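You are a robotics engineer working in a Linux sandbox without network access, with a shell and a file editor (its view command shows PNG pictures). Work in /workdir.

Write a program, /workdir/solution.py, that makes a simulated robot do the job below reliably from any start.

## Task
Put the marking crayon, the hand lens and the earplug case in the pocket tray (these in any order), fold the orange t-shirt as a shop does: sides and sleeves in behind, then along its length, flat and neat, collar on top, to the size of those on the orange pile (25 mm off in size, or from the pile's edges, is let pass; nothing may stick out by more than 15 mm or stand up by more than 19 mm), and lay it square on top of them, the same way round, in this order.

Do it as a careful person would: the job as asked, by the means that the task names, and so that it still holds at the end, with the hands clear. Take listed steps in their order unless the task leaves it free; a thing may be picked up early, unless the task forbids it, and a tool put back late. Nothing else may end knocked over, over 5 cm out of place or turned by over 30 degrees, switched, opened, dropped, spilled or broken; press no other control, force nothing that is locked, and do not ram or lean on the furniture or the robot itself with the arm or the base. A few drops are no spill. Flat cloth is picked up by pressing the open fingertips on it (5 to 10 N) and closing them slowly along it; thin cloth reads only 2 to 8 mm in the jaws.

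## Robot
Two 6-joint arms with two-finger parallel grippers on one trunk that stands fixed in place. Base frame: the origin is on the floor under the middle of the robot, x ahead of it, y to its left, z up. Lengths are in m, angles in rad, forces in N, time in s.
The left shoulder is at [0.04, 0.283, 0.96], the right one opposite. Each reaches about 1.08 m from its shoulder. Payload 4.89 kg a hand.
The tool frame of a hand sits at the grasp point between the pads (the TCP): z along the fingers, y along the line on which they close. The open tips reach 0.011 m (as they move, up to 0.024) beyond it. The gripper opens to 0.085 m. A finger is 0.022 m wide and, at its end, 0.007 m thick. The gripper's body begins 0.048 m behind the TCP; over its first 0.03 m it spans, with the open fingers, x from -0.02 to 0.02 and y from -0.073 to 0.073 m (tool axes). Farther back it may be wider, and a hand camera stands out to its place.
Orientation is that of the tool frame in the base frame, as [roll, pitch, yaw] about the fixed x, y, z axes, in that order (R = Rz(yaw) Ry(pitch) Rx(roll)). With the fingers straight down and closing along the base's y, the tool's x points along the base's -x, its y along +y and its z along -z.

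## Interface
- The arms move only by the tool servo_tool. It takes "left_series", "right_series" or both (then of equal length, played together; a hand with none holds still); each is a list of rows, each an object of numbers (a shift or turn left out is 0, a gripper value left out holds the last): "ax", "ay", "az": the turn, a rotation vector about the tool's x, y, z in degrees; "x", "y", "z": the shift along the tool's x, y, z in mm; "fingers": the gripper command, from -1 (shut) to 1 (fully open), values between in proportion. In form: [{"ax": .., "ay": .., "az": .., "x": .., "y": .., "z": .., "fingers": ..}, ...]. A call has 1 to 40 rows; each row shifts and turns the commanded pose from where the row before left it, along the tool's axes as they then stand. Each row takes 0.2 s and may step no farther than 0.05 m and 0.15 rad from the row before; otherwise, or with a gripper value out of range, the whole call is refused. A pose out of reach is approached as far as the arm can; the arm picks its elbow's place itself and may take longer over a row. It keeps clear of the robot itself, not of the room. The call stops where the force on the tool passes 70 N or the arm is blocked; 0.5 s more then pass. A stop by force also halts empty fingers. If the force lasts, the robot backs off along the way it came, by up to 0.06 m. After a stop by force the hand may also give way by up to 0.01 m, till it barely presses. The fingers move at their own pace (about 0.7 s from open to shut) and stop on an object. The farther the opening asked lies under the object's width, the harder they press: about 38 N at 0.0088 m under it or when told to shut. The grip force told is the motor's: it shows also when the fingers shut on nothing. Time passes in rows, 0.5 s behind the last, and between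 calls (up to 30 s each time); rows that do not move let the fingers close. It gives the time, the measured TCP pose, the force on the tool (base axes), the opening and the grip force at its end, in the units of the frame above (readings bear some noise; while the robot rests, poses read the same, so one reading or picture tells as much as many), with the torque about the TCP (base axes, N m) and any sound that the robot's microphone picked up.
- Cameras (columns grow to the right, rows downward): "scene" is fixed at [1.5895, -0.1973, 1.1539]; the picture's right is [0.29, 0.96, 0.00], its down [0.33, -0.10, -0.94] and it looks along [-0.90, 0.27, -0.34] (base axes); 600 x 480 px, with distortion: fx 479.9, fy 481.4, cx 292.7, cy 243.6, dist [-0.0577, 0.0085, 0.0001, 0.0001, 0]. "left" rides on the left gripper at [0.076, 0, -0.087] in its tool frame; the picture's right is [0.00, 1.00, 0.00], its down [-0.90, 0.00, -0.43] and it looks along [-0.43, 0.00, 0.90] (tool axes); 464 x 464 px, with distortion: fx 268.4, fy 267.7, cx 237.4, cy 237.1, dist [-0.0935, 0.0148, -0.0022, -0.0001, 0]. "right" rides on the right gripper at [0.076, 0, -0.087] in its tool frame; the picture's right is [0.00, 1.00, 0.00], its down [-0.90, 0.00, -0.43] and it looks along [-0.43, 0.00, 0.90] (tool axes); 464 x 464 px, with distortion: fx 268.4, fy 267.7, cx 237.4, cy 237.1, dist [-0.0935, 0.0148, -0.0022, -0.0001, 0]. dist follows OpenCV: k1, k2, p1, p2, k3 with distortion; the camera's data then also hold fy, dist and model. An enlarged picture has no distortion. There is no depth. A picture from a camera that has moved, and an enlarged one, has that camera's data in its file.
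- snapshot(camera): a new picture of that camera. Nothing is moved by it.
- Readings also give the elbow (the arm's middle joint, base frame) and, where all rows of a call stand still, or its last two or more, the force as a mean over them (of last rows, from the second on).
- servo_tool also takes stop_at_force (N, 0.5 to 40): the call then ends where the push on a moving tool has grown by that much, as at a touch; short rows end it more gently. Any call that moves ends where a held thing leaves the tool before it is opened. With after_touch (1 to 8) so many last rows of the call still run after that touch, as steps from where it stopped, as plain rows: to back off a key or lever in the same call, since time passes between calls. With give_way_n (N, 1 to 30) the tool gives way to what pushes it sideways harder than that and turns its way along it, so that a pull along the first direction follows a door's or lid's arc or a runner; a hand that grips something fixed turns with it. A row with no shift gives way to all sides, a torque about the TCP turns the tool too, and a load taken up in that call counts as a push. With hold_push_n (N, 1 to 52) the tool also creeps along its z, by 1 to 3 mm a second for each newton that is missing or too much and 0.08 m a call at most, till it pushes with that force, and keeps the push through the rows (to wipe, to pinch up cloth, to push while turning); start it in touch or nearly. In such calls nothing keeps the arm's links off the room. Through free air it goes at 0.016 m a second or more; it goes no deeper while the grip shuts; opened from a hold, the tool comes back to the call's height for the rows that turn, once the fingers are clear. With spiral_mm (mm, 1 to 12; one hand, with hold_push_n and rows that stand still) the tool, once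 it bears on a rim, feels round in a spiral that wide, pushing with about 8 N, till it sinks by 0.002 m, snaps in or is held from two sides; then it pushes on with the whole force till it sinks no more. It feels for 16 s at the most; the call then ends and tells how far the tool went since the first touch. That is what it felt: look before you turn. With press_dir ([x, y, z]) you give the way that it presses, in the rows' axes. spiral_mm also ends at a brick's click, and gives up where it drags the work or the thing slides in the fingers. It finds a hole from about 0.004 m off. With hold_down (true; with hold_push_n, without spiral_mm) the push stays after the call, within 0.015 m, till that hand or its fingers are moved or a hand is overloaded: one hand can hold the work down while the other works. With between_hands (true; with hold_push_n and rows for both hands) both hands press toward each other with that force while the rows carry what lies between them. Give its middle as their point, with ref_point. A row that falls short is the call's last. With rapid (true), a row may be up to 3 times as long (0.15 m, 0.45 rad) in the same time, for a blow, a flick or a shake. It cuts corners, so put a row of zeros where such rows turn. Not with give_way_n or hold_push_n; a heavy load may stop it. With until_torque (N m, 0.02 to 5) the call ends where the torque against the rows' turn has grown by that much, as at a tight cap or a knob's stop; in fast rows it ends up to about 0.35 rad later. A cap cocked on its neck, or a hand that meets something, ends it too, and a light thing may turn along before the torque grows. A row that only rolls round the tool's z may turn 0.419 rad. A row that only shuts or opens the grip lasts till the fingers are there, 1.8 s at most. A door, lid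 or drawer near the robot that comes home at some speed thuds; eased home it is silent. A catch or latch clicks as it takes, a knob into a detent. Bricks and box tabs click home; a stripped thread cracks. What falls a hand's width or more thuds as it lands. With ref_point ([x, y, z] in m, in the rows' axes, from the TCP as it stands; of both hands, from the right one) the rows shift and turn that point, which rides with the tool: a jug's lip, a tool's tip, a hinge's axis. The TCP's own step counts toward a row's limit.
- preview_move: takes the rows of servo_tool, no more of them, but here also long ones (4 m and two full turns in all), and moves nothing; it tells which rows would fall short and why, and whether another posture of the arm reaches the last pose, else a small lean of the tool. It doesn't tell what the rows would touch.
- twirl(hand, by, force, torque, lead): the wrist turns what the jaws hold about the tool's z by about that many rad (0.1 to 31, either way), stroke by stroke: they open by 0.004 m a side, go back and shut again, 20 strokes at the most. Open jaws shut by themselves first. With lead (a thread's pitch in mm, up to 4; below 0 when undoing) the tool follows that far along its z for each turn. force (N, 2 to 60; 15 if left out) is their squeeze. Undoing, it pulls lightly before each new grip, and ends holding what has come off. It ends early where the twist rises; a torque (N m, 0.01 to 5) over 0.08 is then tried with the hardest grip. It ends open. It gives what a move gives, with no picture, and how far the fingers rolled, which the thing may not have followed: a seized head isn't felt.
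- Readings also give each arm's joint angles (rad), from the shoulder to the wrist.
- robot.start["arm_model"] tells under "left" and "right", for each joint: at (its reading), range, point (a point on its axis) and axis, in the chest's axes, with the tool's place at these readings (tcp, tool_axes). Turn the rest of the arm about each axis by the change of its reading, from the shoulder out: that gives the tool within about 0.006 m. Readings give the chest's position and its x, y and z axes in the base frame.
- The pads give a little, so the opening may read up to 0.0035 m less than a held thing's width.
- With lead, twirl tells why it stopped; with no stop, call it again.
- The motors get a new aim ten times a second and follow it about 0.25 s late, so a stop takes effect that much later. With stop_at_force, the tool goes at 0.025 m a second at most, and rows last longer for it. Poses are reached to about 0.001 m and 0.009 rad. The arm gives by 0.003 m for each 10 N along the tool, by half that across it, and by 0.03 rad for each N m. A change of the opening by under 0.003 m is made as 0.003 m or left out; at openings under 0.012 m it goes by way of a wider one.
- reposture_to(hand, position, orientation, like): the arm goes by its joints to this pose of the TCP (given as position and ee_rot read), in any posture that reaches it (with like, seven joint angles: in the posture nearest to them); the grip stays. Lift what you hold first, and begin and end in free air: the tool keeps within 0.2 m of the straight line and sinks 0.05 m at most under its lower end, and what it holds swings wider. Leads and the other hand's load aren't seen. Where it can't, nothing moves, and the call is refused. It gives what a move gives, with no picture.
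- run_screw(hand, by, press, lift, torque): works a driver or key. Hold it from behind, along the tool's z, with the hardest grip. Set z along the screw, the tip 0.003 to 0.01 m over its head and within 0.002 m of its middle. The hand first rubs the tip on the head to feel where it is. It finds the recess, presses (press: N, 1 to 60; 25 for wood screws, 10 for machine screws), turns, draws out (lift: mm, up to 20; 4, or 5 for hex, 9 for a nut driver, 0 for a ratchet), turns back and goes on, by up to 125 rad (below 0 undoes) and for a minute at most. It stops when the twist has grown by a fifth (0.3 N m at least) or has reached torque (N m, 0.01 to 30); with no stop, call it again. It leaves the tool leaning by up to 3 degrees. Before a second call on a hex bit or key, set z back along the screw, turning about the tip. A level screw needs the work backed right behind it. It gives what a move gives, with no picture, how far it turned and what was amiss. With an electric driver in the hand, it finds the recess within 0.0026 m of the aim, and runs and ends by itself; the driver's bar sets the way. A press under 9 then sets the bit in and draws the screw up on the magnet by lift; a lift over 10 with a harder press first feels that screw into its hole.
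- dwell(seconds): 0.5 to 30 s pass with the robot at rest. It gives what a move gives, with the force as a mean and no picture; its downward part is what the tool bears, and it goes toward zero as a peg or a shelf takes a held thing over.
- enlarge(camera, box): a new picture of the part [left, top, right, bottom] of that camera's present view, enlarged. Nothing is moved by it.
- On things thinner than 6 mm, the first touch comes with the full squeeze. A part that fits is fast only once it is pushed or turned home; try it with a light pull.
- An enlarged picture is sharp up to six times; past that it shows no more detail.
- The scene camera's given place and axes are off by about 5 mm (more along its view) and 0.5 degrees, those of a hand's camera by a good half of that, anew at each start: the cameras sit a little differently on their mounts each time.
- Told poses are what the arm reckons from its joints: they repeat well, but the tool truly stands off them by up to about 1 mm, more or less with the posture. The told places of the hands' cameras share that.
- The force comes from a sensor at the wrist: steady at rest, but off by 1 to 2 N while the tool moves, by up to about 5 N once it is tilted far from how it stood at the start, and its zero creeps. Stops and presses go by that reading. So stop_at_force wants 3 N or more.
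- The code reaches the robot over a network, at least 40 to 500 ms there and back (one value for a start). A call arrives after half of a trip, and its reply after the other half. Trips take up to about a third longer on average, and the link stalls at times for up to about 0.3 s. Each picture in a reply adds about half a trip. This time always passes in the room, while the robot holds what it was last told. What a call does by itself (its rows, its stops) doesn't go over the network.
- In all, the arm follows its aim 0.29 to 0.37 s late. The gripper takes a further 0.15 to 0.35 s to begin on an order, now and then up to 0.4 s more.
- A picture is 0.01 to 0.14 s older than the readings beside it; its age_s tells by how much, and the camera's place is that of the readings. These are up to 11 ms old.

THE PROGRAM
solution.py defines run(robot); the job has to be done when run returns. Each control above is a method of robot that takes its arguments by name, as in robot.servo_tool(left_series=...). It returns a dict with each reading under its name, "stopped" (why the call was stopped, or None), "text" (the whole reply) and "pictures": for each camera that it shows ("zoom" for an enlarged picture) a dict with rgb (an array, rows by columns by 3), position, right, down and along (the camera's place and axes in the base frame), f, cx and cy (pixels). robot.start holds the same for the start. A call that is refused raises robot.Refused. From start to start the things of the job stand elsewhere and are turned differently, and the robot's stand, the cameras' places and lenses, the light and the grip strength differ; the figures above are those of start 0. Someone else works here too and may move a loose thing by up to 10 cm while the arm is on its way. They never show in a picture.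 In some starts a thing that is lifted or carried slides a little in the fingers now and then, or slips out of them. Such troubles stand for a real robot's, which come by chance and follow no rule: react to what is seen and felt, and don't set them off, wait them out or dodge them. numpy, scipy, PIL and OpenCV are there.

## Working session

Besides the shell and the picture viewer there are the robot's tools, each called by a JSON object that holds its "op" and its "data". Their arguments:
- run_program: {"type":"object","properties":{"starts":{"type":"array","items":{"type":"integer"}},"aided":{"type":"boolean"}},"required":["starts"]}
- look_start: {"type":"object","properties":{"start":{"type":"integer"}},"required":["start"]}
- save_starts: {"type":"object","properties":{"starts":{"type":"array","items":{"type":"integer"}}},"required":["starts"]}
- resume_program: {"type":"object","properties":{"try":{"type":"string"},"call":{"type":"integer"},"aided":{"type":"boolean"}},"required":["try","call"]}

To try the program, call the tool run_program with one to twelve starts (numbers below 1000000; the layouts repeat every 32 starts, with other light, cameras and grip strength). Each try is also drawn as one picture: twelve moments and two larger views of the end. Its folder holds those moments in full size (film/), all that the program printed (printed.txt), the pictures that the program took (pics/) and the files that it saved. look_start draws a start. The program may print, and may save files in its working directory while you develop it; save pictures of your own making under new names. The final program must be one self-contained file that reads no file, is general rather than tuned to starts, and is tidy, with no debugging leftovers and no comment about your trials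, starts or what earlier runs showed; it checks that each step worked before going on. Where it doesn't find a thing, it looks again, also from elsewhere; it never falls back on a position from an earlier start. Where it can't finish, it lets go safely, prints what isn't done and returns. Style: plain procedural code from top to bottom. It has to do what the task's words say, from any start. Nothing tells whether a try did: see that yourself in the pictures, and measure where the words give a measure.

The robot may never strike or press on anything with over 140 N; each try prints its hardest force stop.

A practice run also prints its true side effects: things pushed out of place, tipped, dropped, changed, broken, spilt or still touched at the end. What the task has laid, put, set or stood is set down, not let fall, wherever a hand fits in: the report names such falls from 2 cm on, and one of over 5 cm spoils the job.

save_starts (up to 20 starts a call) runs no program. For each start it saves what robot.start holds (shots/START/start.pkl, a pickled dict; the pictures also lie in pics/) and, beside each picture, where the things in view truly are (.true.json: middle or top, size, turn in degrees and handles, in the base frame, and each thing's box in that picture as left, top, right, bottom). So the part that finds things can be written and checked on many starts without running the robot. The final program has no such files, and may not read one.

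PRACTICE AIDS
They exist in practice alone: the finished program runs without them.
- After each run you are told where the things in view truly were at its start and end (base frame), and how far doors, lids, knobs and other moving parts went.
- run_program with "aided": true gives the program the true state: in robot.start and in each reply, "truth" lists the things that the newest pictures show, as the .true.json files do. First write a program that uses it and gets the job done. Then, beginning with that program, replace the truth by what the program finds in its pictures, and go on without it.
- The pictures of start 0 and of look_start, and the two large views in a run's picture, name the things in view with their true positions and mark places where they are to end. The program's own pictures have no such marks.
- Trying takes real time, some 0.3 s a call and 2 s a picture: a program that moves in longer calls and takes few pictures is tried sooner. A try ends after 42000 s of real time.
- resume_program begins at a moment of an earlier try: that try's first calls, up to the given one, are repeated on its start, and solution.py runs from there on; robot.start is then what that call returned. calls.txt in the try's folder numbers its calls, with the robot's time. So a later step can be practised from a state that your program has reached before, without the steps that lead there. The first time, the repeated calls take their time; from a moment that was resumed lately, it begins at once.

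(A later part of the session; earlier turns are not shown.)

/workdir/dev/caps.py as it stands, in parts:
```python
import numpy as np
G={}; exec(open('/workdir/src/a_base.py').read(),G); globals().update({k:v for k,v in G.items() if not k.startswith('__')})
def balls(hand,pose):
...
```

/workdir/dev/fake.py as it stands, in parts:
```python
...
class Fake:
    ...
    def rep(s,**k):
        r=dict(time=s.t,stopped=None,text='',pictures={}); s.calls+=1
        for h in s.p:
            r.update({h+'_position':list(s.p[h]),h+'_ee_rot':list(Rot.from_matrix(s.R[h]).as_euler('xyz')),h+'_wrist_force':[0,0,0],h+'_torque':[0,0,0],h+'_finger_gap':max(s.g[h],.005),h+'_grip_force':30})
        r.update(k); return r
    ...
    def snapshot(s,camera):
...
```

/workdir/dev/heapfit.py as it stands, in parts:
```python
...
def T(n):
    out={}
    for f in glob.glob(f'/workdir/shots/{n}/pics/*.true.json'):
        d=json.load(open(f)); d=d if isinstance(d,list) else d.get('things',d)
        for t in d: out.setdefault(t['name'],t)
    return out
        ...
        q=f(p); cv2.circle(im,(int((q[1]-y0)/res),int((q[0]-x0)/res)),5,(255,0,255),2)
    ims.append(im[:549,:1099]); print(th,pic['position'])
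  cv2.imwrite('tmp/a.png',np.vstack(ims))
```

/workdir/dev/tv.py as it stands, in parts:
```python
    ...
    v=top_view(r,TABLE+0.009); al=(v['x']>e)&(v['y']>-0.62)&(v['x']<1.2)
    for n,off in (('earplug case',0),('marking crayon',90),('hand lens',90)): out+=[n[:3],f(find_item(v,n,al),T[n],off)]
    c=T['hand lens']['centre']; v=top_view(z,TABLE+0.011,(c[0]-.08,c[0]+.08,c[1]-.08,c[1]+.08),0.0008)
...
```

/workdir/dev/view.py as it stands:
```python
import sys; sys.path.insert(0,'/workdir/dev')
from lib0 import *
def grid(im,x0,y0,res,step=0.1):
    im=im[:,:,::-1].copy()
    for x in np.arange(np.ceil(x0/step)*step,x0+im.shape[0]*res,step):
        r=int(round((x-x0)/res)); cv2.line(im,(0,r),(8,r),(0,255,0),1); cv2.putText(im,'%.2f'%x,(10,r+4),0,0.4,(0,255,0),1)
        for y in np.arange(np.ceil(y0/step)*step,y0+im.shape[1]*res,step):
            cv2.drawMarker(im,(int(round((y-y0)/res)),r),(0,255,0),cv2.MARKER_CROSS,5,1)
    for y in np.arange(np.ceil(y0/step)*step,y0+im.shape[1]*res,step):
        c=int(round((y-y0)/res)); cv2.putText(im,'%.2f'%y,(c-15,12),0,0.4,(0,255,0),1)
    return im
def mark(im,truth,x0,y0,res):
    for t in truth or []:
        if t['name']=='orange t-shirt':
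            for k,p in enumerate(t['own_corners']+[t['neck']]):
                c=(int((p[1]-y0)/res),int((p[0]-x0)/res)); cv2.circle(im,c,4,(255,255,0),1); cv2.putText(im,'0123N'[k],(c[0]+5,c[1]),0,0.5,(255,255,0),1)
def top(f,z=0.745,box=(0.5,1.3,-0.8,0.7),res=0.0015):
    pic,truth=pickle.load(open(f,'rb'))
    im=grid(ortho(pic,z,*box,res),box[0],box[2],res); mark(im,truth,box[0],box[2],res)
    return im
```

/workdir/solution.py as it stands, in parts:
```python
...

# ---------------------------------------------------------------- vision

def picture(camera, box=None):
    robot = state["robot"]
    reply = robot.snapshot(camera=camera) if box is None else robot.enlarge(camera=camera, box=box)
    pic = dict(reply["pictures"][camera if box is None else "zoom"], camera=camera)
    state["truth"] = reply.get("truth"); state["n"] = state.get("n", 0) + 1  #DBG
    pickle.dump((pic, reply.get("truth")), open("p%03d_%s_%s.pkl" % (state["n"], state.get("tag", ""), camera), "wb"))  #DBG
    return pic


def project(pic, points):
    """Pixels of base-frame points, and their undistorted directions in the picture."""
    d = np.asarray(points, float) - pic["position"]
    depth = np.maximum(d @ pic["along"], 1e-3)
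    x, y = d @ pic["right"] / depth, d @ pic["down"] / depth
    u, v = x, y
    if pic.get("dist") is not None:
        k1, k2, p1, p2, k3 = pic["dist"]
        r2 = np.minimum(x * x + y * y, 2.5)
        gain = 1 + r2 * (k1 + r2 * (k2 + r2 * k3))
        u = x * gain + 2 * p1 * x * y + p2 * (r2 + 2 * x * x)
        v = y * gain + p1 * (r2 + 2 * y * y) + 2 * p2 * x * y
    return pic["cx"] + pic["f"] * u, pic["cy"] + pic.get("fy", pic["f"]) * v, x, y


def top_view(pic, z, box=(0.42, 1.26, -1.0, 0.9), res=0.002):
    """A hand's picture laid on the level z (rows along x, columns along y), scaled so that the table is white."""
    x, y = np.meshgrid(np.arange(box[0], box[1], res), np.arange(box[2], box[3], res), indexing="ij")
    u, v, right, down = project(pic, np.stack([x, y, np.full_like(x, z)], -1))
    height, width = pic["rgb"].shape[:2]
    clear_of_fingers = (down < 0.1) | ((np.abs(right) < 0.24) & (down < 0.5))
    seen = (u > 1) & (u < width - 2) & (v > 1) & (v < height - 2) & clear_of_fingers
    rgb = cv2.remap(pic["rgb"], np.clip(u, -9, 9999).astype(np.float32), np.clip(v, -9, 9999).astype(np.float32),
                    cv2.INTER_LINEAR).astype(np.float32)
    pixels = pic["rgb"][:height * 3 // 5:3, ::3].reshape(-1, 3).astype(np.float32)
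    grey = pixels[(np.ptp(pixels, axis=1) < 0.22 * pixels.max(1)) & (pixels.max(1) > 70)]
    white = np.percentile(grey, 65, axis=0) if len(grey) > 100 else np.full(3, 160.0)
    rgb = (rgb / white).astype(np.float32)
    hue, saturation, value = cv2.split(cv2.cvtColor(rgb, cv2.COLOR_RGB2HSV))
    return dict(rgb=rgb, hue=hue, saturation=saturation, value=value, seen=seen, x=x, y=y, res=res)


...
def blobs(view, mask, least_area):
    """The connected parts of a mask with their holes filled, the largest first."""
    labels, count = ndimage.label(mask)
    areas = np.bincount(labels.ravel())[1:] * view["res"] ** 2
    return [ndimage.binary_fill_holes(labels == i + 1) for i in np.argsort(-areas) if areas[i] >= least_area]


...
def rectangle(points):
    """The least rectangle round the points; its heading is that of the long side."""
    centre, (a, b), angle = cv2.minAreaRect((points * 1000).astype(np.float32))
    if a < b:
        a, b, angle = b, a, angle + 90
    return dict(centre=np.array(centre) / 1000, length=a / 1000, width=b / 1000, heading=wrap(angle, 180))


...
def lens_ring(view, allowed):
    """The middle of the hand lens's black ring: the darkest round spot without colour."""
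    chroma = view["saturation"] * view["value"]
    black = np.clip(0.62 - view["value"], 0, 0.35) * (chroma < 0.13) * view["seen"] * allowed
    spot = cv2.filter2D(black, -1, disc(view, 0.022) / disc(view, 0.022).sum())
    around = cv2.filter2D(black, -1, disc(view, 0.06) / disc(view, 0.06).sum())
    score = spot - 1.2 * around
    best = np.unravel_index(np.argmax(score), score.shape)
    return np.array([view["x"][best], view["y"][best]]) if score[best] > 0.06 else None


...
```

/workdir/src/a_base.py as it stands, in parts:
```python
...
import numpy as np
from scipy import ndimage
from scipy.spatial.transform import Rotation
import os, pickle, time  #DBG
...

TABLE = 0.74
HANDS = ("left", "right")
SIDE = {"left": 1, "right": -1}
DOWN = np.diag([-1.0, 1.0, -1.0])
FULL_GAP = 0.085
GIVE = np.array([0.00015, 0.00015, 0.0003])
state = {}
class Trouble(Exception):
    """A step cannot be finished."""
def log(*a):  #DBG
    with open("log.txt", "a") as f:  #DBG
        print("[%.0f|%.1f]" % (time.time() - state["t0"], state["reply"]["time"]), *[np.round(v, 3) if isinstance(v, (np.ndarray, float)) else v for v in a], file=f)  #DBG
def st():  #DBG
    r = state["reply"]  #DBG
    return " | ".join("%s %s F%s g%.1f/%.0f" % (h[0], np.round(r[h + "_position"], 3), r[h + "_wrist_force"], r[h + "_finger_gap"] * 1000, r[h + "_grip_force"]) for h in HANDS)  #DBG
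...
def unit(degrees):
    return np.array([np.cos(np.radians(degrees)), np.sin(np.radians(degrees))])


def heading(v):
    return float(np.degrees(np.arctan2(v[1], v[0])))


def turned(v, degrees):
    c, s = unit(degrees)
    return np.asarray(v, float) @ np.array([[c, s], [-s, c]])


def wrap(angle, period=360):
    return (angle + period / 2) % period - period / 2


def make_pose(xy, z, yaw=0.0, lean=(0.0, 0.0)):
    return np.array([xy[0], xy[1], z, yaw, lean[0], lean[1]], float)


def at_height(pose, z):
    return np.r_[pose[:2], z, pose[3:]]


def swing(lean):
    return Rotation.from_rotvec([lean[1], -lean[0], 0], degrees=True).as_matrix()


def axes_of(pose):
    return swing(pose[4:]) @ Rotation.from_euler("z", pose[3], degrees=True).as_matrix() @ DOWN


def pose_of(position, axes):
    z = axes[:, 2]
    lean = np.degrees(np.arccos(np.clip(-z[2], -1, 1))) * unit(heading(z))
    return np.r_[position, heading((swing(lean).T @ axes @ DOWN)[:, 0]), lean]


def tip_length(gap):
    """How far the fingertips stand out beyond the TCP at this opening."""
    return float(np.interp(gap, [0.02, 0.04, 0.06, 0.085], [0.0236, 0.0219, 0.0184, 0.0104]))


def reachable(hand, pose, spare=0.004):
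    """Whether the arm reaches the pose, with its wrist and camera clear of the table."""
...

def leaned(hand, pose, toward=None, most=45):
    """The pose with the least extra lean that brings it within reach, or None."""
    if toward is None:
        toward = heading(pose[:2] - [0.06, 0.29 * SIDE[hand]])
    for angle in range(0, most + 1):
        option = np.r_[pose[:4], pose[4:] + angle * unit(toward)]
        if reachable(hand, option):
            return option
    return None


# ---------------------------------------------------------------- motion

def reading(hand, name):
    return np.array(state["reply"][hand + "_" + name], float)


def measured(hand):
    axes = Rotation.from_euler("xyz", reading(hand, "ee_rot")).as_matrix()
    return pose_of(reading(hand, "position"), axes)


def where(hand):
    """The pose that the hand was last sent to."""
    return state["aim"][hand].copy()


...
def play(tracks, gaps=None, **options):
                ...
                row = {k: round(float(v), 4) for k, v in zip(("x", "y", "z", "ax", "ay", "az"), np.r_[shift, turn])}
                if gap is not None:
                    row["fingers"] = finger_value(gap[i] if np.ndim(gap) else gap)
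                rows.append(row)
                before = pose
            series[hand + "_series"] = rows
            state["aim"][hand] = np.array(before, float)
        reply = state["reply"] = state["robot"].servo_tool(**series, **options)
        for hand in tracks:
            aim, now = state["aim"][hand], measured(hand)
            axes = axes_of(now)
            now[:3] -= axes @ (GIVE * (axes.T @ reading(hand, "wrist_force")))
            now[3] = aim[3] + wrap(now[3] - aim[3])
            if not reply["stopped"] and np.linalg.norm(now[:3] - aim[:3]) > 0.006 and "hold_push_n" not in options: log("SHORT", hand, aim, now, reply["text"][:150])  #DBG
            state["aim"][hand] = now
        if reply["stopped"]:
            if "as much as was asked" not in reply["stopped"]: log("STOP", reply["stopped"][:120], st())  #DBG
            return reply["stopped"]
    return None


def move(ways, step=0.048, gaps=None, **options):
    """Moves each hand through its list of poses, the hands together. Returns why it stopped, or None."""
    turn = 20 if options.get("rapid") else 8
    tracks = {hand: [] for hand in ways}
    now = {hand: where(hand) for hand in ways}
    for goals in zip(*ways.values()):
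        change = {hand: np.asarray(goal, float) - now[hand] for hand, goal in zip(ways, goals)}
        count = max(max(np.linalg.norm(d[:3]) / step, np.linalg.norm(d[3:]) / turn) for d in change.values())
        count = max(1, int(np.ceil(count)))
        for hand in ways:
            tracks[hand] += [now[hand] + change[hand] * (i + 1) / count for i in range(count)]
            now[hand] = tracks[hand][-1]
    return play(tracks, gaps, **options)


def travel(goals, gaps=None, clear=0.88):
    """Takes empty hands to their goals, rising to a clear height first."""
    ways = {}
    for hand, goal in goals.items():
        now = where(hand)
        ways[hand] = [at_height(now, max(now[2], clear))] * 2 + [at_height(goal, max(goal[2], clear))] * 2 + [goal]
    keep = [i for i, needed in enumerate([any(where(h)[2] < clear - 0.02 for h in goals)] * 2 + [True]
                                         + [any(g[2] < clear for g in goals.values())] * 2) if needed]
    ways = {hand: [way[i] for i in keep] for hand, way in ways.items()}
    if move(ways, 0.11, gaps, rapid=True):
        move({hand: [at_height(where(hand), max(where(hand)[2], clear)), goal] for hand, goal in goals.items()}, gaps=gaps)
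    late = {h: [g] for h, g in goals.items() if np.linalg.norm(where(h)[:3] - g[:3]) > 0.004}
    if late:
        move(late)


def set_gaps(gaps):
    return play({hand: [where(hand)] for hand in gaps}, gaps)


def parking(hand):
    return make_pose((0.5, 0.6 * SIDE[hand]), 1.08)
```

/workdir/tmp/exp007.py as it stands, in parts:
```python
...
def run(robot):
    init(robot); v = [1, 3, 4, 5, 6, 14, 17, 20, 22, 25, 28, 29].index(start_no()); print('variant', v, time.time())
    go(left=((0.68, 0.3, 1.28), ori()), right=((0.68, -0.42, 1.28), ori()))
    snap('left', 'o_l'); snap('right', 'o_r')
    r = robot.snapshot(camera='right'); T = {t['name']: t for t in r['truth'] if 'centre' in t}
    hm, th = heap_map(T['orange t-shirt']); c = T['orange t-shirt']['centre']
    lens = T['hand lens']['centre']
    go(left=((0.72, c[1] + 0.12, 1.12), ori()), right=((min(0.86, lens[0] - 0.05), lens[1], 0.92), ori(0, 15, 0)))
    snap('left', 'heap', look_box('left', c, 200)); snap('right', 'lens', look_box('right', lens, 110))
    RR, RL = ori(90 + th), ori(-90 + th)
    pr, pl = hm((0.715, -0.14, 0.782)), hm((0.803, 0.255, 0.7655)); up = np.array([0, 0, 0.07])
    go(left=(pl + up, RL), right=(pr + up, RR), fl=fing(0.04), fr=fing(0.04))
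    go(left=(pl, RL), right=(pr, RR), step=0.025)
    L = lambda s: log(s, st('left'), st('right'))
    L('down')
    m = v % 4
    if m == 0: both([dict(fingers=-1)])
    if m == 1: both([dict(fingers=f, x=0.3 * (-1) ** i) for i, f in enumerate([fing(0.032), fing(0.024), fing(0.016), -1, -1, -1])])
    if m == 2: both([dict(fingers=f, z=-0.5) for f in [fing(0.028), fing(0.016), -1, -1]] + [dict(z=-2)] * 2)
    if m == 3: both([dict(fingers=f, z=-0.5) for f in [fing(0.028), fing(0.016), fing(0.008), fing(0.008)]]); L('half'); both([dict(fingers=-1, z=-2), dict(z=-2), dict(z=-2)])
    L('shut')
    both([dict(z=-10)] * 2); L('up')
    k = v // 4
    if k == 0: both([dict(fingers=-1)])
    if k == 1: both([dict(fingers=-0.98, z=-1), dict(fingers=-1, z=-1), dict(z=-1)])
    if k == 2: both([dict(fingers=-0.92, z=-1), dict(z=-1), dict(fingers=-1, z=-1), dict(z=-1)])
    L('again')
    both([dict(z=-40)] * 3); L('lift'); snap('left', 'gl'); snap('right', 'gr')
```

```bash
cd /workdir; cp src/a_base.py src/a_base_old.py; cp src/b_vision.py src/b_vision_old.py; python3 - <<'E'
import re
t=open('src/a_base.py').read()
a=t.index('def swing(lean):'); b=t.index('def pose_of(')
t=t[:a]+'''def swing(lean):
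    return cv2.Rodrigues(np.radians([lean[1], -lean[0], 0.0]))[0]


def axes_of(pose):
    c, s = unit(pose[3])
    return swing(pose[4:]) @ np.array([[c, -s, 0], [s, c, 0], [0, 0, 1]]) @ DOWN


'''+t[b:]
a=t.index('def leaned('); b=t.index('# ---------------------------------------------------------------- motion')
t=t[:a]+'''def outward_of(hand, xy):
    """The heading in which a lean gains the hand most reach at this spot."""
    return heading(np.asarray(xy) - [0.06, 0.29 * SIDE[hand]])


def tips_at(hand, xy, height, yaw, lean=(0.0, 0.0), gap=0.0, toward=None, most=74):
    """The pose with the fingertips at this height over a spot, leaning on as far as reach demands, or None."""
    toward = outward_of(hand, xy) if toward is None else toward
    for extra in range(0, most + 1, 2):
        pose = make_pose(xy, TABLE + height, yaw, np.asarray(lean) + extra * unit(toward))
        axes = axes_of(pose)
        pose[:3] -= tip_length(gap) * axes[:, 2]
        pose[2] += 0.011 * abs(axes[2, 0]) + (gap / 2 + 0.007) * abs(axes[2, 1])
        if reachable(hand, pose):
            return pose
    return None


def level_tips(hand, xy, height, yaw, gap, lean=0.0, most=36):
    """As tips_at, but leaning only square to the jaws, so that both fingertips stay at one height."""
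    toward = yaw if unit(yaw) @ unit(outward_of(hand, xy)) > 0 else yaw + 180
    return tips_at(hand, xy, height, yaw, lean * unit(toward), gap, toward, most)


def raised(pose, by):
    return at_height(pose, pose[2] + by)


'''+t[b:]
t=t.replace('''        for hand in tracks:
            aim, now = state["aim"][hand], measured(hand)''','''        stopped = reply["stopped"]
        for hand in tracks:
            aim, now = state["aim"][hand], measured(hand)''')
a=t.index('            if not reply["stopped"] and np.linalg'); b=t.index('def move(')
t=t[:a]+'''            miss = now[:2] - aim[:2] if "hold_push_n" in options else now[:3] - aim[:3]
            if not stopped and np.linalg.norm(miss) > 0.012:
                stopped = "the %s hand fell short" % hand
                log("SHORT", hand, aim, now, reply["text"][:200].replace("\\n", " "))  #DBG
            state["aim"][hand] = now
        if stopped:
            if "as much as was asked" not in stopped: log("STOP", stopped[:120], st())  #DBG
            return stopped
    return None


'''+t[b:]
a=t.index('def travel('); b=t.index('def set_gaps(')
t=t[:a]+'''def travel(goals, gaps=None, clear=0.87):
    """Takes empty hands to their goals by way of a clear height."""
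    if any(goal is None for goal in goals.values()):
        raise Trouble("a place is out of reach")
    for rapid in (True, False, False):
        ways = {hand: [] for hand in goals}
        if any(where(hand)[2] < clear - 0.03 for hand in goals):
            for hand in goals:
                ways[hand] += [at_height(where(hand), max(where(hand)[2], clear))] * 2
        if any(goal[2] < clear for goal in goals.values()):
            for hand, goal in goals.items():
                ways[hand] += [at_height(goal, max(goal[2], clear))] * 2
        for hand, goal in goals.items():
            ways[hand].append(goal)
        if not move(ways, 0.11 if rapid else 0.048, gaps, rapid=rapid):
            return
        move({hand: [raised(where(hand), 0.03) - [0.03, 0, 0, 0, 0, 0]] for hand in goals})
    raise Trouble("the hands cannot get to their places")


'''+t[b:]
t=t.replace('''def parking(hand):''','''def gap_of(hand):
    return float(reading(hand, "finger_gap"))


def parking(hand):''')
t=t.replace("from scipy import ndimage\n","from scipy import ndimage, stats\n")
t=t.replace('''    return dict(rgb=rgb, hue=hue, saturation=saturation, value=value, seen=seen, x=x, y=y, res=res)''','XXX')
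open('src/a_base.py','w').write(t)
print(t[t.index('def parking'):][:400])
E
cat > src/b_vision.py <<'E'


# ---------------------------------------------------------------- vision


def picture(camera):
    reply = state["robot"].snapshot(camera=camera)
    state["truth"] = reply.get("truth"); state["n"] = state.get("n", 0) + 1  #DBG
    pickle.dump((dict(reply["pictures"][camera], camera=camera), reply.get("truth")), open("p%03d_%s_%s.pkl" % (state["n"], state.get("tag", ""), camera), "wb"))  #DBG
    return reply["pictures"][camera]


def project(pic, points):
    """Pixels of base-frame points, and their undistorted directions in the picture."""
    d = np.asarray(points, float) - pic["position"]
    depth = np.maximum(d @ pic["along"], 1e-3)
    x, y = d @ pic["right"] / depth, d @ pic["down"] / depth
    k1, k2, p1, p2, k3 = pic.get("dist") or [0] * 5
    r2 = np.minimum(x * x + y * y, 2.5)
    gain = 1 + r2 * (k1 + r2 * (k2 + r2 * k3))
    u = x * gain + 2 * p1 * x * y + p2 * (r2 + 2 * x * x)
    v = y * gain + p1 * (r2 + 2 * y * y) + 2 * p2 * x * y
    return pic["cx"] + pic["f"] * u, pic["cy"] + pic.get("fy", pic["f"]) * v, x, y


def top_view(pics, height, box=(0.46, 1.22, -1.0, 0.9), res=0.002):
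    """Hands' pictures laid on one level over the table (rows along x, columns along y), the table made white.

    Each spot is taken from the nearest camera that sees it.
    """
    x, y = np.meshgrid(np.arange(box[0], box[1], res), np.arange(box[2], box[3], res), indexing="ij")
    spots = np.stack([x, y, np.full_like(x, TABLE + height)], -1)
    rgb, eye = np.zeros(spots.shape, np.float32), np.full(spots.shape, 9.0, np.float32)
    for pic in pics:
        u, v, right, down = project(pic, spots)
        rows, columns = pic["rgb"].shape[:2]
        clear_of_fingers = (down < 0.1) | ((np.abs(right) < 0.24) & (down < 0.5))
        use = (u > 1) & (u < columns - 2) & (v > 1) & (v < rows - 2) & clear_of_fingers
        use &= np.abs(y - pic["position"][1]) < np.abs(y - eye[..., 1])
        laid = cv2.remap(pic["rgb"], np.float32(np.clip(u, -9, 9999)), np.float32(np.clip(v, -9, 9999)), cv2.INTER_LINEAR)
        pixels = pic["rgb"][:rows * 3 // 5:3, ::3].reshape(-1, 3).astype(np.float32)
        grey = pixels[(np.ptp(pixels, axis=1) < 0.22 * pixels.max(1)) & (pixels.max(1) > 70)]
        white = np.percentile(grey, 65, axis=0) if len(grey) > 100 else np.full(3, 160.0)
        rgb[use], eye[use] = laid[use] / white, pic["position"]
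    hue, saturation, value = cv2.split(cv2.cvtColor(rgb, cv2.COLOR_RGB2HSV))
    return dict(rgb=rgb, hue=hue, saturation=saturation, value=value, seen=eye[..., 2] < 9, eye=eye,
                x=x, y=y, xy=spots[..., :2], height=height, res=res)


def box_round(xy, reach):
    return xy[0] - reach, xy[0] + reach, xy[1] - reach, xy[1] + reach


def disc(view, diameter):
    n = int(diameter / view["res"]) | 1
    return cv2.getStructuringElement(cv2.MORPH_ELLIPSE, (n, n))


def opened(view, mask, diameter):
    return cv2.morphologyEx(mask.astype(np.uint8), cv2.MORPH_OPEN, disc(view, diameter)) > 0


def closed(view, mask, diameter):
    return cv2.morphologyEx(mask.astype(np.uint8), cv2.MORPH_CLOSE, disc(view, diameter)) > 0


def grown(view, mask, margin):
    return cv2.dilate(mask.astype(np.uint8), disc(view, 2 * margin)) > 0


def coloured(view, name):
    low, high, saturation = dict(orange=(3, 33, 0.42), yellow=(37, 64, 0.45), green=(95, 175, 0.3),
                                 blue=(200, 240, 0.36), purple=(242, 352, 0.2))[name]
    return (view["hue"] > low) & (view["hue"] < high) & (view["saturation"] > saturation) & (view["value"] > 0.14)


def blobs(view, mask, least_area):
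    """The connected parts of a mask with their holes filled, the largest first."""
    outlines = cv2.findContours(mask.astype(np.uint8), cv2.RETR_EXTERNAL, cv2.CHAIN_APPROX_SIMPLE)[0]
    return [cv2.drawContours(np.zeros(mask.shape, np.uint8), [outline], -1, 1, cv2.FILLED) > 0
            for outline in sorted(outlines, key=cv2.contourArea, reverse=True)
            if cv2.contourArea(outline) * view["res"] ** 2 >= least_area]


def area_of(view, mask):
    return mask.sum() * view["res"] ** 2


def rectangle(points):
    """The least rectangle round the points; its heading is that of the long side."""
    centre, (a, b), angle = cv2.minAreaRect((points * 1000).astype(np.float32))
    if a < b:
        a, b, angle = b, a, angle + 90
    return dict(centre=np.array(centre) / 1000, length=a / 1000, width=b / 1000, heading=wrap(angle, 180))


def inside(rect, points, margin=0.0):
    local = turned(np.asarray(points) - rect["centre"], -rect["heading"])
    return (np.abs(local[..., 0]) < rect["length"] / 2 + margin) & (np.abs(local[..., 1]) < rect["width"] / 2 + margin)


def spot_of(rect, along, across=0.0):
    return rect["centre"] + turned([along, across], rect["heading"])


def corners_of(rect):
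    return np.array([spot_of(rect, a * rect["length"] / 2, b * rect["width"] / 2) for a in (-1, 1) for b in (-1, 1)])


def hidden_by(view, rect, height, margin):
    """The part of a view that shows a block of this outline and height."""
    eye = view["eye"]
    scale = (eye[..., 2:] - TABLE - height) / (eye[..., 2:] - TABLE - view["height"])
    return inside(rect, view["xy"], margin) | inside(rect, eye[..., :2] + (view["xy"] - eye[..., :2]) * scale, margin)


def wholly_seen(view, mask):
    return not (grown(view, mask, 0.006) & ~view["seen"]).any()


def edge_line(points, outward, low, high):
    """The outline's edge on one side, between two places along it: the heading of its normal and its offset."""
    local = turned(points, -outward)
    places = np.arange(low, high, 0.01)
    far = np.array([local[np.abs(local[:, 1] - place) < 0.005, 0].max(initial=-9) for place in places])
    if (far > -9).sum() < 5:
        raise Trouble("an edge of the shirt cannot be made out")
    slope, offset = stats.theilslopes(far[far > -9], places[far > -9], method="joint")[:2]
    return outward - np.degrees(np.arctan(slope)), offset / np.hypot(1, slope)


def ends_of(points, normal, offset, inset):
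    """The two spots of a line that lie just inside the outline, from right to left as seen along its normal."""
    local = turned(points, -normal)
    along = local[np.abs(local[:, 0] - offset) < 0.008, 1]
    if len(along) == 0:
        raise Trouble("a fold line misses the shirt")
    return turned([offset, along.min() + inset], normal), turned([offset, along.max() - inset], normal)


def find_table_edge(pics):
    """The x of the table's near edge: the sharp line along y that all pictures have at the same place."""
    scores = []
    for pic in pics:
        view = top_view([pic], 0.0)
        grey = cv2.blur(view["rgb"].mean(2), (21, 1))
        step = np.abs(grey[3:] - grey[:-3])
        fair = ndimage.minimum_filter(view["seen"] & (view["saturation"] < 0.2), (9, 21))[2:-1]
        sharp = step - ndimage.median_filter(step, (15, 1))
        scores.append((np.minimum(sharp, 0.03) * fair).sum(1) / np.maximum(fair.sum(1), 150))
    score = np.min([ndimage.maximum_filter1d(s, 7) for s in scores], 0) + 0.2 * np.mean(scores, 0)
    x = view["x"][2:-1, 0]
    return float(x[np.argmax(np.where(x < 0.8, score, -1))])


def find_tray(pic):
    view = top_view([pic], TRAY_HEIGHT - 0.004)
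    for blob in blobs(view, opened(view, closed(view, coloured(view, "blue"), 0.008), 0.004), 0.012):
        rect = rectangle(view["xy"][blob])
        if 0.19 < rect["length"] < 0.26 and 0.115 < rect["width"] < 0.18 and wholly_seen(view, blob):
            return rect
    return None


def find_pile(pic, near=None):
    """The outline of the pile of folded shirts, if wanted the one that covers a given spot."""
    view = top_view([pic], PILE_HEIGHT - 0.007)
    for blob in blobs(view, opened(view, coloured(view, "orange"), 0.006), 0.06):
        rect = rectangle(view["xy"][blob])
        full = area_of(view, blob) > 0.84 * rect["length"] * rect["width"]
        if (full and 1.1 < rect["length"] / rect["width"] < 1.5 and wholly_seen(view, blob)
                and (near is None or inside(rect, near))):
            return rect
    return None


def find_shirt(pics, height=0.006):
    """The loose shirt: the points that it covers, and those of the print on its chest."""
    view = top_view(pics, height)
    free = ~hidden_by(view, state["pile"], PILE_HEIGHT, 0.008)
    cloth = closed(view, (coloured(view, "orange") | coloured(view, "purple")) & free, 0.008)
    found = blobs(view, opened(view, cloth, 0.006), 0.02)
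    cv2.imwrite(state.get("tag", "") + ".png", np.clip(view["rgb"][..., ::-1] * 170, 0, 255).astype(np.uint8))  #DBG
    if not found:
        return None
    ink = blobs(view, closed(view, opened(view, coloured(view, "purple") & found[0], 0.006), 0.03), 0.001)
    return dict(points=view["xy"][found[0]], area=area_of(view, found[0]), ink=view["xy"][ink[0]] if ink else None)


def lens_ring(view, allowed):
    """The middle of the hand lens's black ring: the darkest round spot without colour."""
    chroma = view["saturation"] * view["value"]
    black = np.clip(0.5 - view["value"], 0, 0.3) * (chroma < 0.12) * view["seen"]
    spot = cv2.filter2D(black, -1, disc(view, 0.022) / disc(view, 0.022).sum())
    around = cv2.filter2D(black, -1, disc(view, 0.06) / disc(view, 0.06).sum())
    score = (spot - 1.5 * around) * allowed
    best = np.unravel_index(np.argmax(score), score.shape)
    state["score"] = score[best]  #DBG
    return view["xy"][best] if score[best] > 0.05 else None


def lens_heading(view, ring):
    """The way from the ring to the steel cover: the cover's sides and end show as edges there."""
    grey = cv2.GaussianBlur(view["rgb"].mean(2), (0, 0), 0.0007 / view["res"])
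    plain = ~grown(view, coloured(view, "orange") | coloured(view, "green") | coloured(view, "yellow"), 0.002)
    gx, gy = [np.where(plain, g, 0) / view["res"] for g in np.gradient(grey)]

    def edge(angle, along, across, normal):
        spots = ring + turned(np.stack(np.broadcast_arrays(along, across), -1), angle)
        index = np.moveaxis((spots - view["xy"][0, 0]) / view["res"], -1, 0)
        n = unit(angle + normal)
        slope = n[0] * ndimage.map_coordinates(gx, index, order=1) + n[1] * ndimage.map_coordinates(gy, index, order=1)
        return np.sqrt(np.abs(slope.mean(1)).max())

    run = np.linspace(0.016, 0.037, 12)[None]
    side = np.linspace(0.006, 0.016, 11)[:, None]
    end = np.linspace(0.036, 0.048, 13)[:, None]
    return max(range(-180, 180, 4), key=lambda a: edge(a, run, side, 90) + edge(a, run, -side, 90)
               + edge(a, end, np.linspace(-0.007, 0.007, 8)[None], 0))


def find_item(view, name, allowed):
    """The outline of a small item among the allowed spots of a view, or None."""
    length, width = ITEMS[name]
    if name == "hand lens":
        ring = lens_ring(view, allowed)
        if ring is None:
            return None
        angle = lens_heading(view, ring)
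        return dict(centre=ring + 0.014 * unit(angle), heading=wrap(angle, 180), length=length, width=width)
    mask = coloured(view, "green" if name == "earplug case" else "yellow") & allowed
    found = blobs(view, opened(view, closed(view, mask, 0.4 * width), 0.004), 0.25 * length * width)
    return dict(rectangle(view["xy"][found[0]]), length=length, width=width) if found else None
E
python3 - <<'E'
t=open('/workdir/src/a_base.py').read()
i=t.find('# ---------------------------------------------------------------- vision')
if i>0: t=t[:i].rstrip()+'\n'
t=t.replace('''TABLE = 0.74
''','''TABLE = 0.74
TRAY_HEIGHT = 0.03
PILE_HEIGHT = 0.039
ITEMS = {"marking crayon": (0.09, 0.018), "earplug case": (0.055, 0.038), "hand lens": (0.055, 0.025)}
''')
open('/workdir/src/a_base.py','w').write(t)
E
cat > dev/tv2.py <<'E'
import sys,glob,pickle,time; sys.path.insert(0,'/workdir/dev')
import os; os.chdir('/workdir/tmp')
from heapfit import fit,T
exec(open('/workdir/src/a_base.py').read()+open('/workdir/src/b_vision.py').read())
for s in (1,3,4,5,6,14,17,20,22,25,28,29):
    L=lambda n:pickle.load(open(f'/workdir/runs/007_start{s}/{n}.pkl','rb'))[0]
    l,r,c=L('o_l'),L('o_r'),L('lens'); t=T(s); t0=time.time()
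    e=find_table_edge([l,r]); tray=find_tray(l); pile=find_pile(r); 
    out=[s,round(e,3),'tray',tray and (np.round(tray['centre']*1000-np.array(t['pocket tray']['top'][:2])*1000) if 'pocket tray' in t else 'ok',round(tray['length'],3),round(tray['width'],3)),'pile',pile and (round(pile['length'],3),round(pile['width'],3))]
    for pics,res,box in (([l,r],0.002,(0.46,1.22,-1.0,0.9)),([c],0.001,box_round(t['hand lens']['centre'],0.14))):
        v=top_view(pics,0.012,box,res); allowed=(v['x']>e+0.01)&(v['x']<1.15)&(np.abs(v['y']-t['orange t-shirt']['centre'][1]+0.05)<0.6)
        f=find_item(v,'hand lens',allowed); q=t['hand lens']
        out+=['lens',f and (np.round((f['centre']-q['centre'][:2])*1000),round(wrap(f['heading']-q['yaw']-90,180))),round(float(state['score']),2)]
        find_item(v,'hand lens',allowed&(np.linalg.norm(v['xy']-q['centre'][:2],axis=2)>0.05)); out+=['2nd',round(float(state['score']),2)]
    print(*out,round(time.time()-t0,1))
E
python3 dev/tv2.py | sed 's/array//g'
```

```text
def parking(hand):
    return make_pose((0.5, 0.6 * SIDE[hand]), 1.08)

Traceback (most recent call last):
  File "/workdir/dev/tv2.py", line 8, in <module>
    e=find_table_edge([l,r]); tray=find_tray(l); pile=find_pile(r);
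  File "<string>", line 384, in find_table_edge
  File "<string>", line 274, in top_view
  File "<string>", line 257, in project
ValueError: The truth value of an array with more than one element is ambiguous. Use a.any() or a.all()
```

```bash
cd /workdir; sed -i 's/k1, k2, p1, p2, k3 = pic.get("dist") or \[0\] \* 5/k1, k2, p1, p2, k3 = pic["dist"]/; s/pic.get("fy", pic\["f"\])/pic["fy"]/' src/b_vision.py; python3 dev/tv2.py | sed 's/array//g'
```

```text
Traceback (most recent call last):
  File "/workdir/dev/tv2.py", line 11, in <module>
    v=top_view(pics,0.012,box,res); allowed=(v['x']>e+0.01)&(v['x']<1.15)&(np.abs(v['y']-t['orange t-shirt']['centre'][1]+0.05)<0.6)
  File "<string>", line 274, in top_view
  File "<string>", line 257, in project
KeyError: 'dist'
```

```bash
cd /workdir; sed -i "s/l,r,c=L('o_l'),L('o_r'),L('lens');/l,r,c=L('o_l'),L('o_r'),L('lens'); c.setdefault('dist',[0]*5); c.setdefault('fy',c['f']);/" dev/tv2.py; python3 dev/tv2.py | sed 's/array//g'; python3 -c "
import pickle
for n in ('o_l','o_r','lens'):
    p=pickle.load(open('/workdir/runs/007_start1/'+n+'.pkl','rb'))[0]; print({k:(v.shape if k=='rgb' else v) for k,v in p.items()})"; ls runs/007_start1
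```

```text
1 0.584 tray (([ 1., -2.]), 0.223, 0.14) pile None lens (([-376.,   54.]), -38) 0.07 2nd 0.07 lens (([8., 2.]), 2) 0.18 2nd 0.02 1.3
3 0.584 tray (([-1., -4.]), 0.223, 0.141) pile None lens (([ 4., -6.]), 0) 0.11 2nd 0.01 lens (([10., -3.]), 0) 0.16 2nd 0.0 1.0
4 0.634 tray (([-4., -3.]), 0.221, 0.142) pile None lens (([-0., -2.]), -2) 0.12 2nd 0.06 lens (([-11.,   4.]), 18) 0.15 2nd 0.06 1.1
5 0.584 tray ('ok', 0.226, 0.153) pile None lens (([-0.,  3.]), 11) 0.17 2nd 0.01 lens (([11.,  3.]), -1) 0.17 2nd 0.05 0.8
6 0.634 tray (([-1.,  1.]), 0.223, 0.14) pile None lens (([0., 1.]), 0) 0.13 2nd 0.08 lens (([-9.,  4.]), 4) 0.15 2nd 0.1 0.9
14 0.576 tray (([-6., -3.]), 0.225, 0.143) pile None lens (([-6., 11.]), 0) 0.14 2nd 0.03 lens (([3., 7.]), 0) 0.14 2nd 0.03 0.9
17 0.634 tray (([-1.,  1.]), 0.223, 0.141) pile None lens (([ 3., -4.]), 2) 0.12 2nd 0.03 lens (([ 5., -1.]), -2) 0.17 2nd 0.01 0.8
20 0.58 tray (([-6., -3.]), 0.22, 0.142) pile None lens (([3., 1.]), -2) 0.16 2nd 0.06 lens (([7., 2.]), -2) 0.15 2nd 0.02 0.9
22 0.58 tray (([-7., -3.]), 0.222, 0.142) pile None lens (([-6., -6.]), 4) 0.1 2nd 0.03 lens (([ 7., -1.]), 0) 0.14 2nd 0.02 0.9
25 0.584 tray (([-4.,  2.]), 0.223, 0.142) pile None lens (([ 1., -1.]), 2) 0.16 2nd 0.05 lens (([ 5., -0.]), -2) 0.16 2nd 0.03 0.8
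28 0.63 tray (([-6., -1.]), 0.224, 0.144) pile None lens (([-1.,  4.]), 2) 0.13 2nd 0.03 lens (([-6.,  5.]), 10) 0.15 2nd 0.03 0.8
29 0.58 tray (([-1.,  1.]), 0.222, 0.143) pile None lens (([0., 1.]), 0) 0.12 2nd 0.05 lens (([2., 1.]), 0) 0.16 2nd 0.09 0.8
{'position': array([0.6036, 0.3004, 1.3681]), 'right': array([5.0e-04, 1.0e+00, 1.4e-03]), 'down': array([ 0.903 , -0.0011,  0.4296]), 'along': array([ 0.4296,  0.0011, -0.903 ]), 'f': 268.4, 'cx': 237.4, 'cy': 237.1, 'fy': 267.7, 'dist': array([-0.0935,  0.0148, -0.0022, -0.0001,  0.    ]), 'model': 'radial', 'age_s': 0.017, 'rgb': (464, 464, 3)}
{'position': array([ 0.6029, -0.4202,  1.3666]), 'right': array([-9.e-04,  1.e+00,  7.e-04]), 'down': array([9.031e-01, 5.000e-04, 4.294e-01]), 'along': array([ 0.4294,  0.001 , -0.9031]), 'f': 268.4, 'cx': 237.4, 'cy': 237.1, 'fy': 267.7, 'dist': array([-0.0935,  0.0148, -0.0022, -0.0001,  0.    ]), 'model': 'radial', 'age_s': 0.032, 'rgb': (464, 464, 3)}
{'position': array([ 0.7631, -0.1878,  0.9845]), 'right': array([-0.0059,  1.    , -0.0027]), 'down': array([0.761 , 0.0062, 0.6488]), 'along': array([ 0.6488,  0.0017, -0.761 ]), 'f': 533.5, 'cx': 234.9, 'cy': 100.4, 'age_s': 0.04, 'rgb': (464, 464, 3)}
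calls.txt
film
film.png
gl.pkl
gl.png
gr.pkl
gr.png
heap.pkl
heap.png
lens.pkl
lens.png
o_l.pkl
o_l.png
o_r.pkl
o_r.png
pics
printed.txt
solution.py
```

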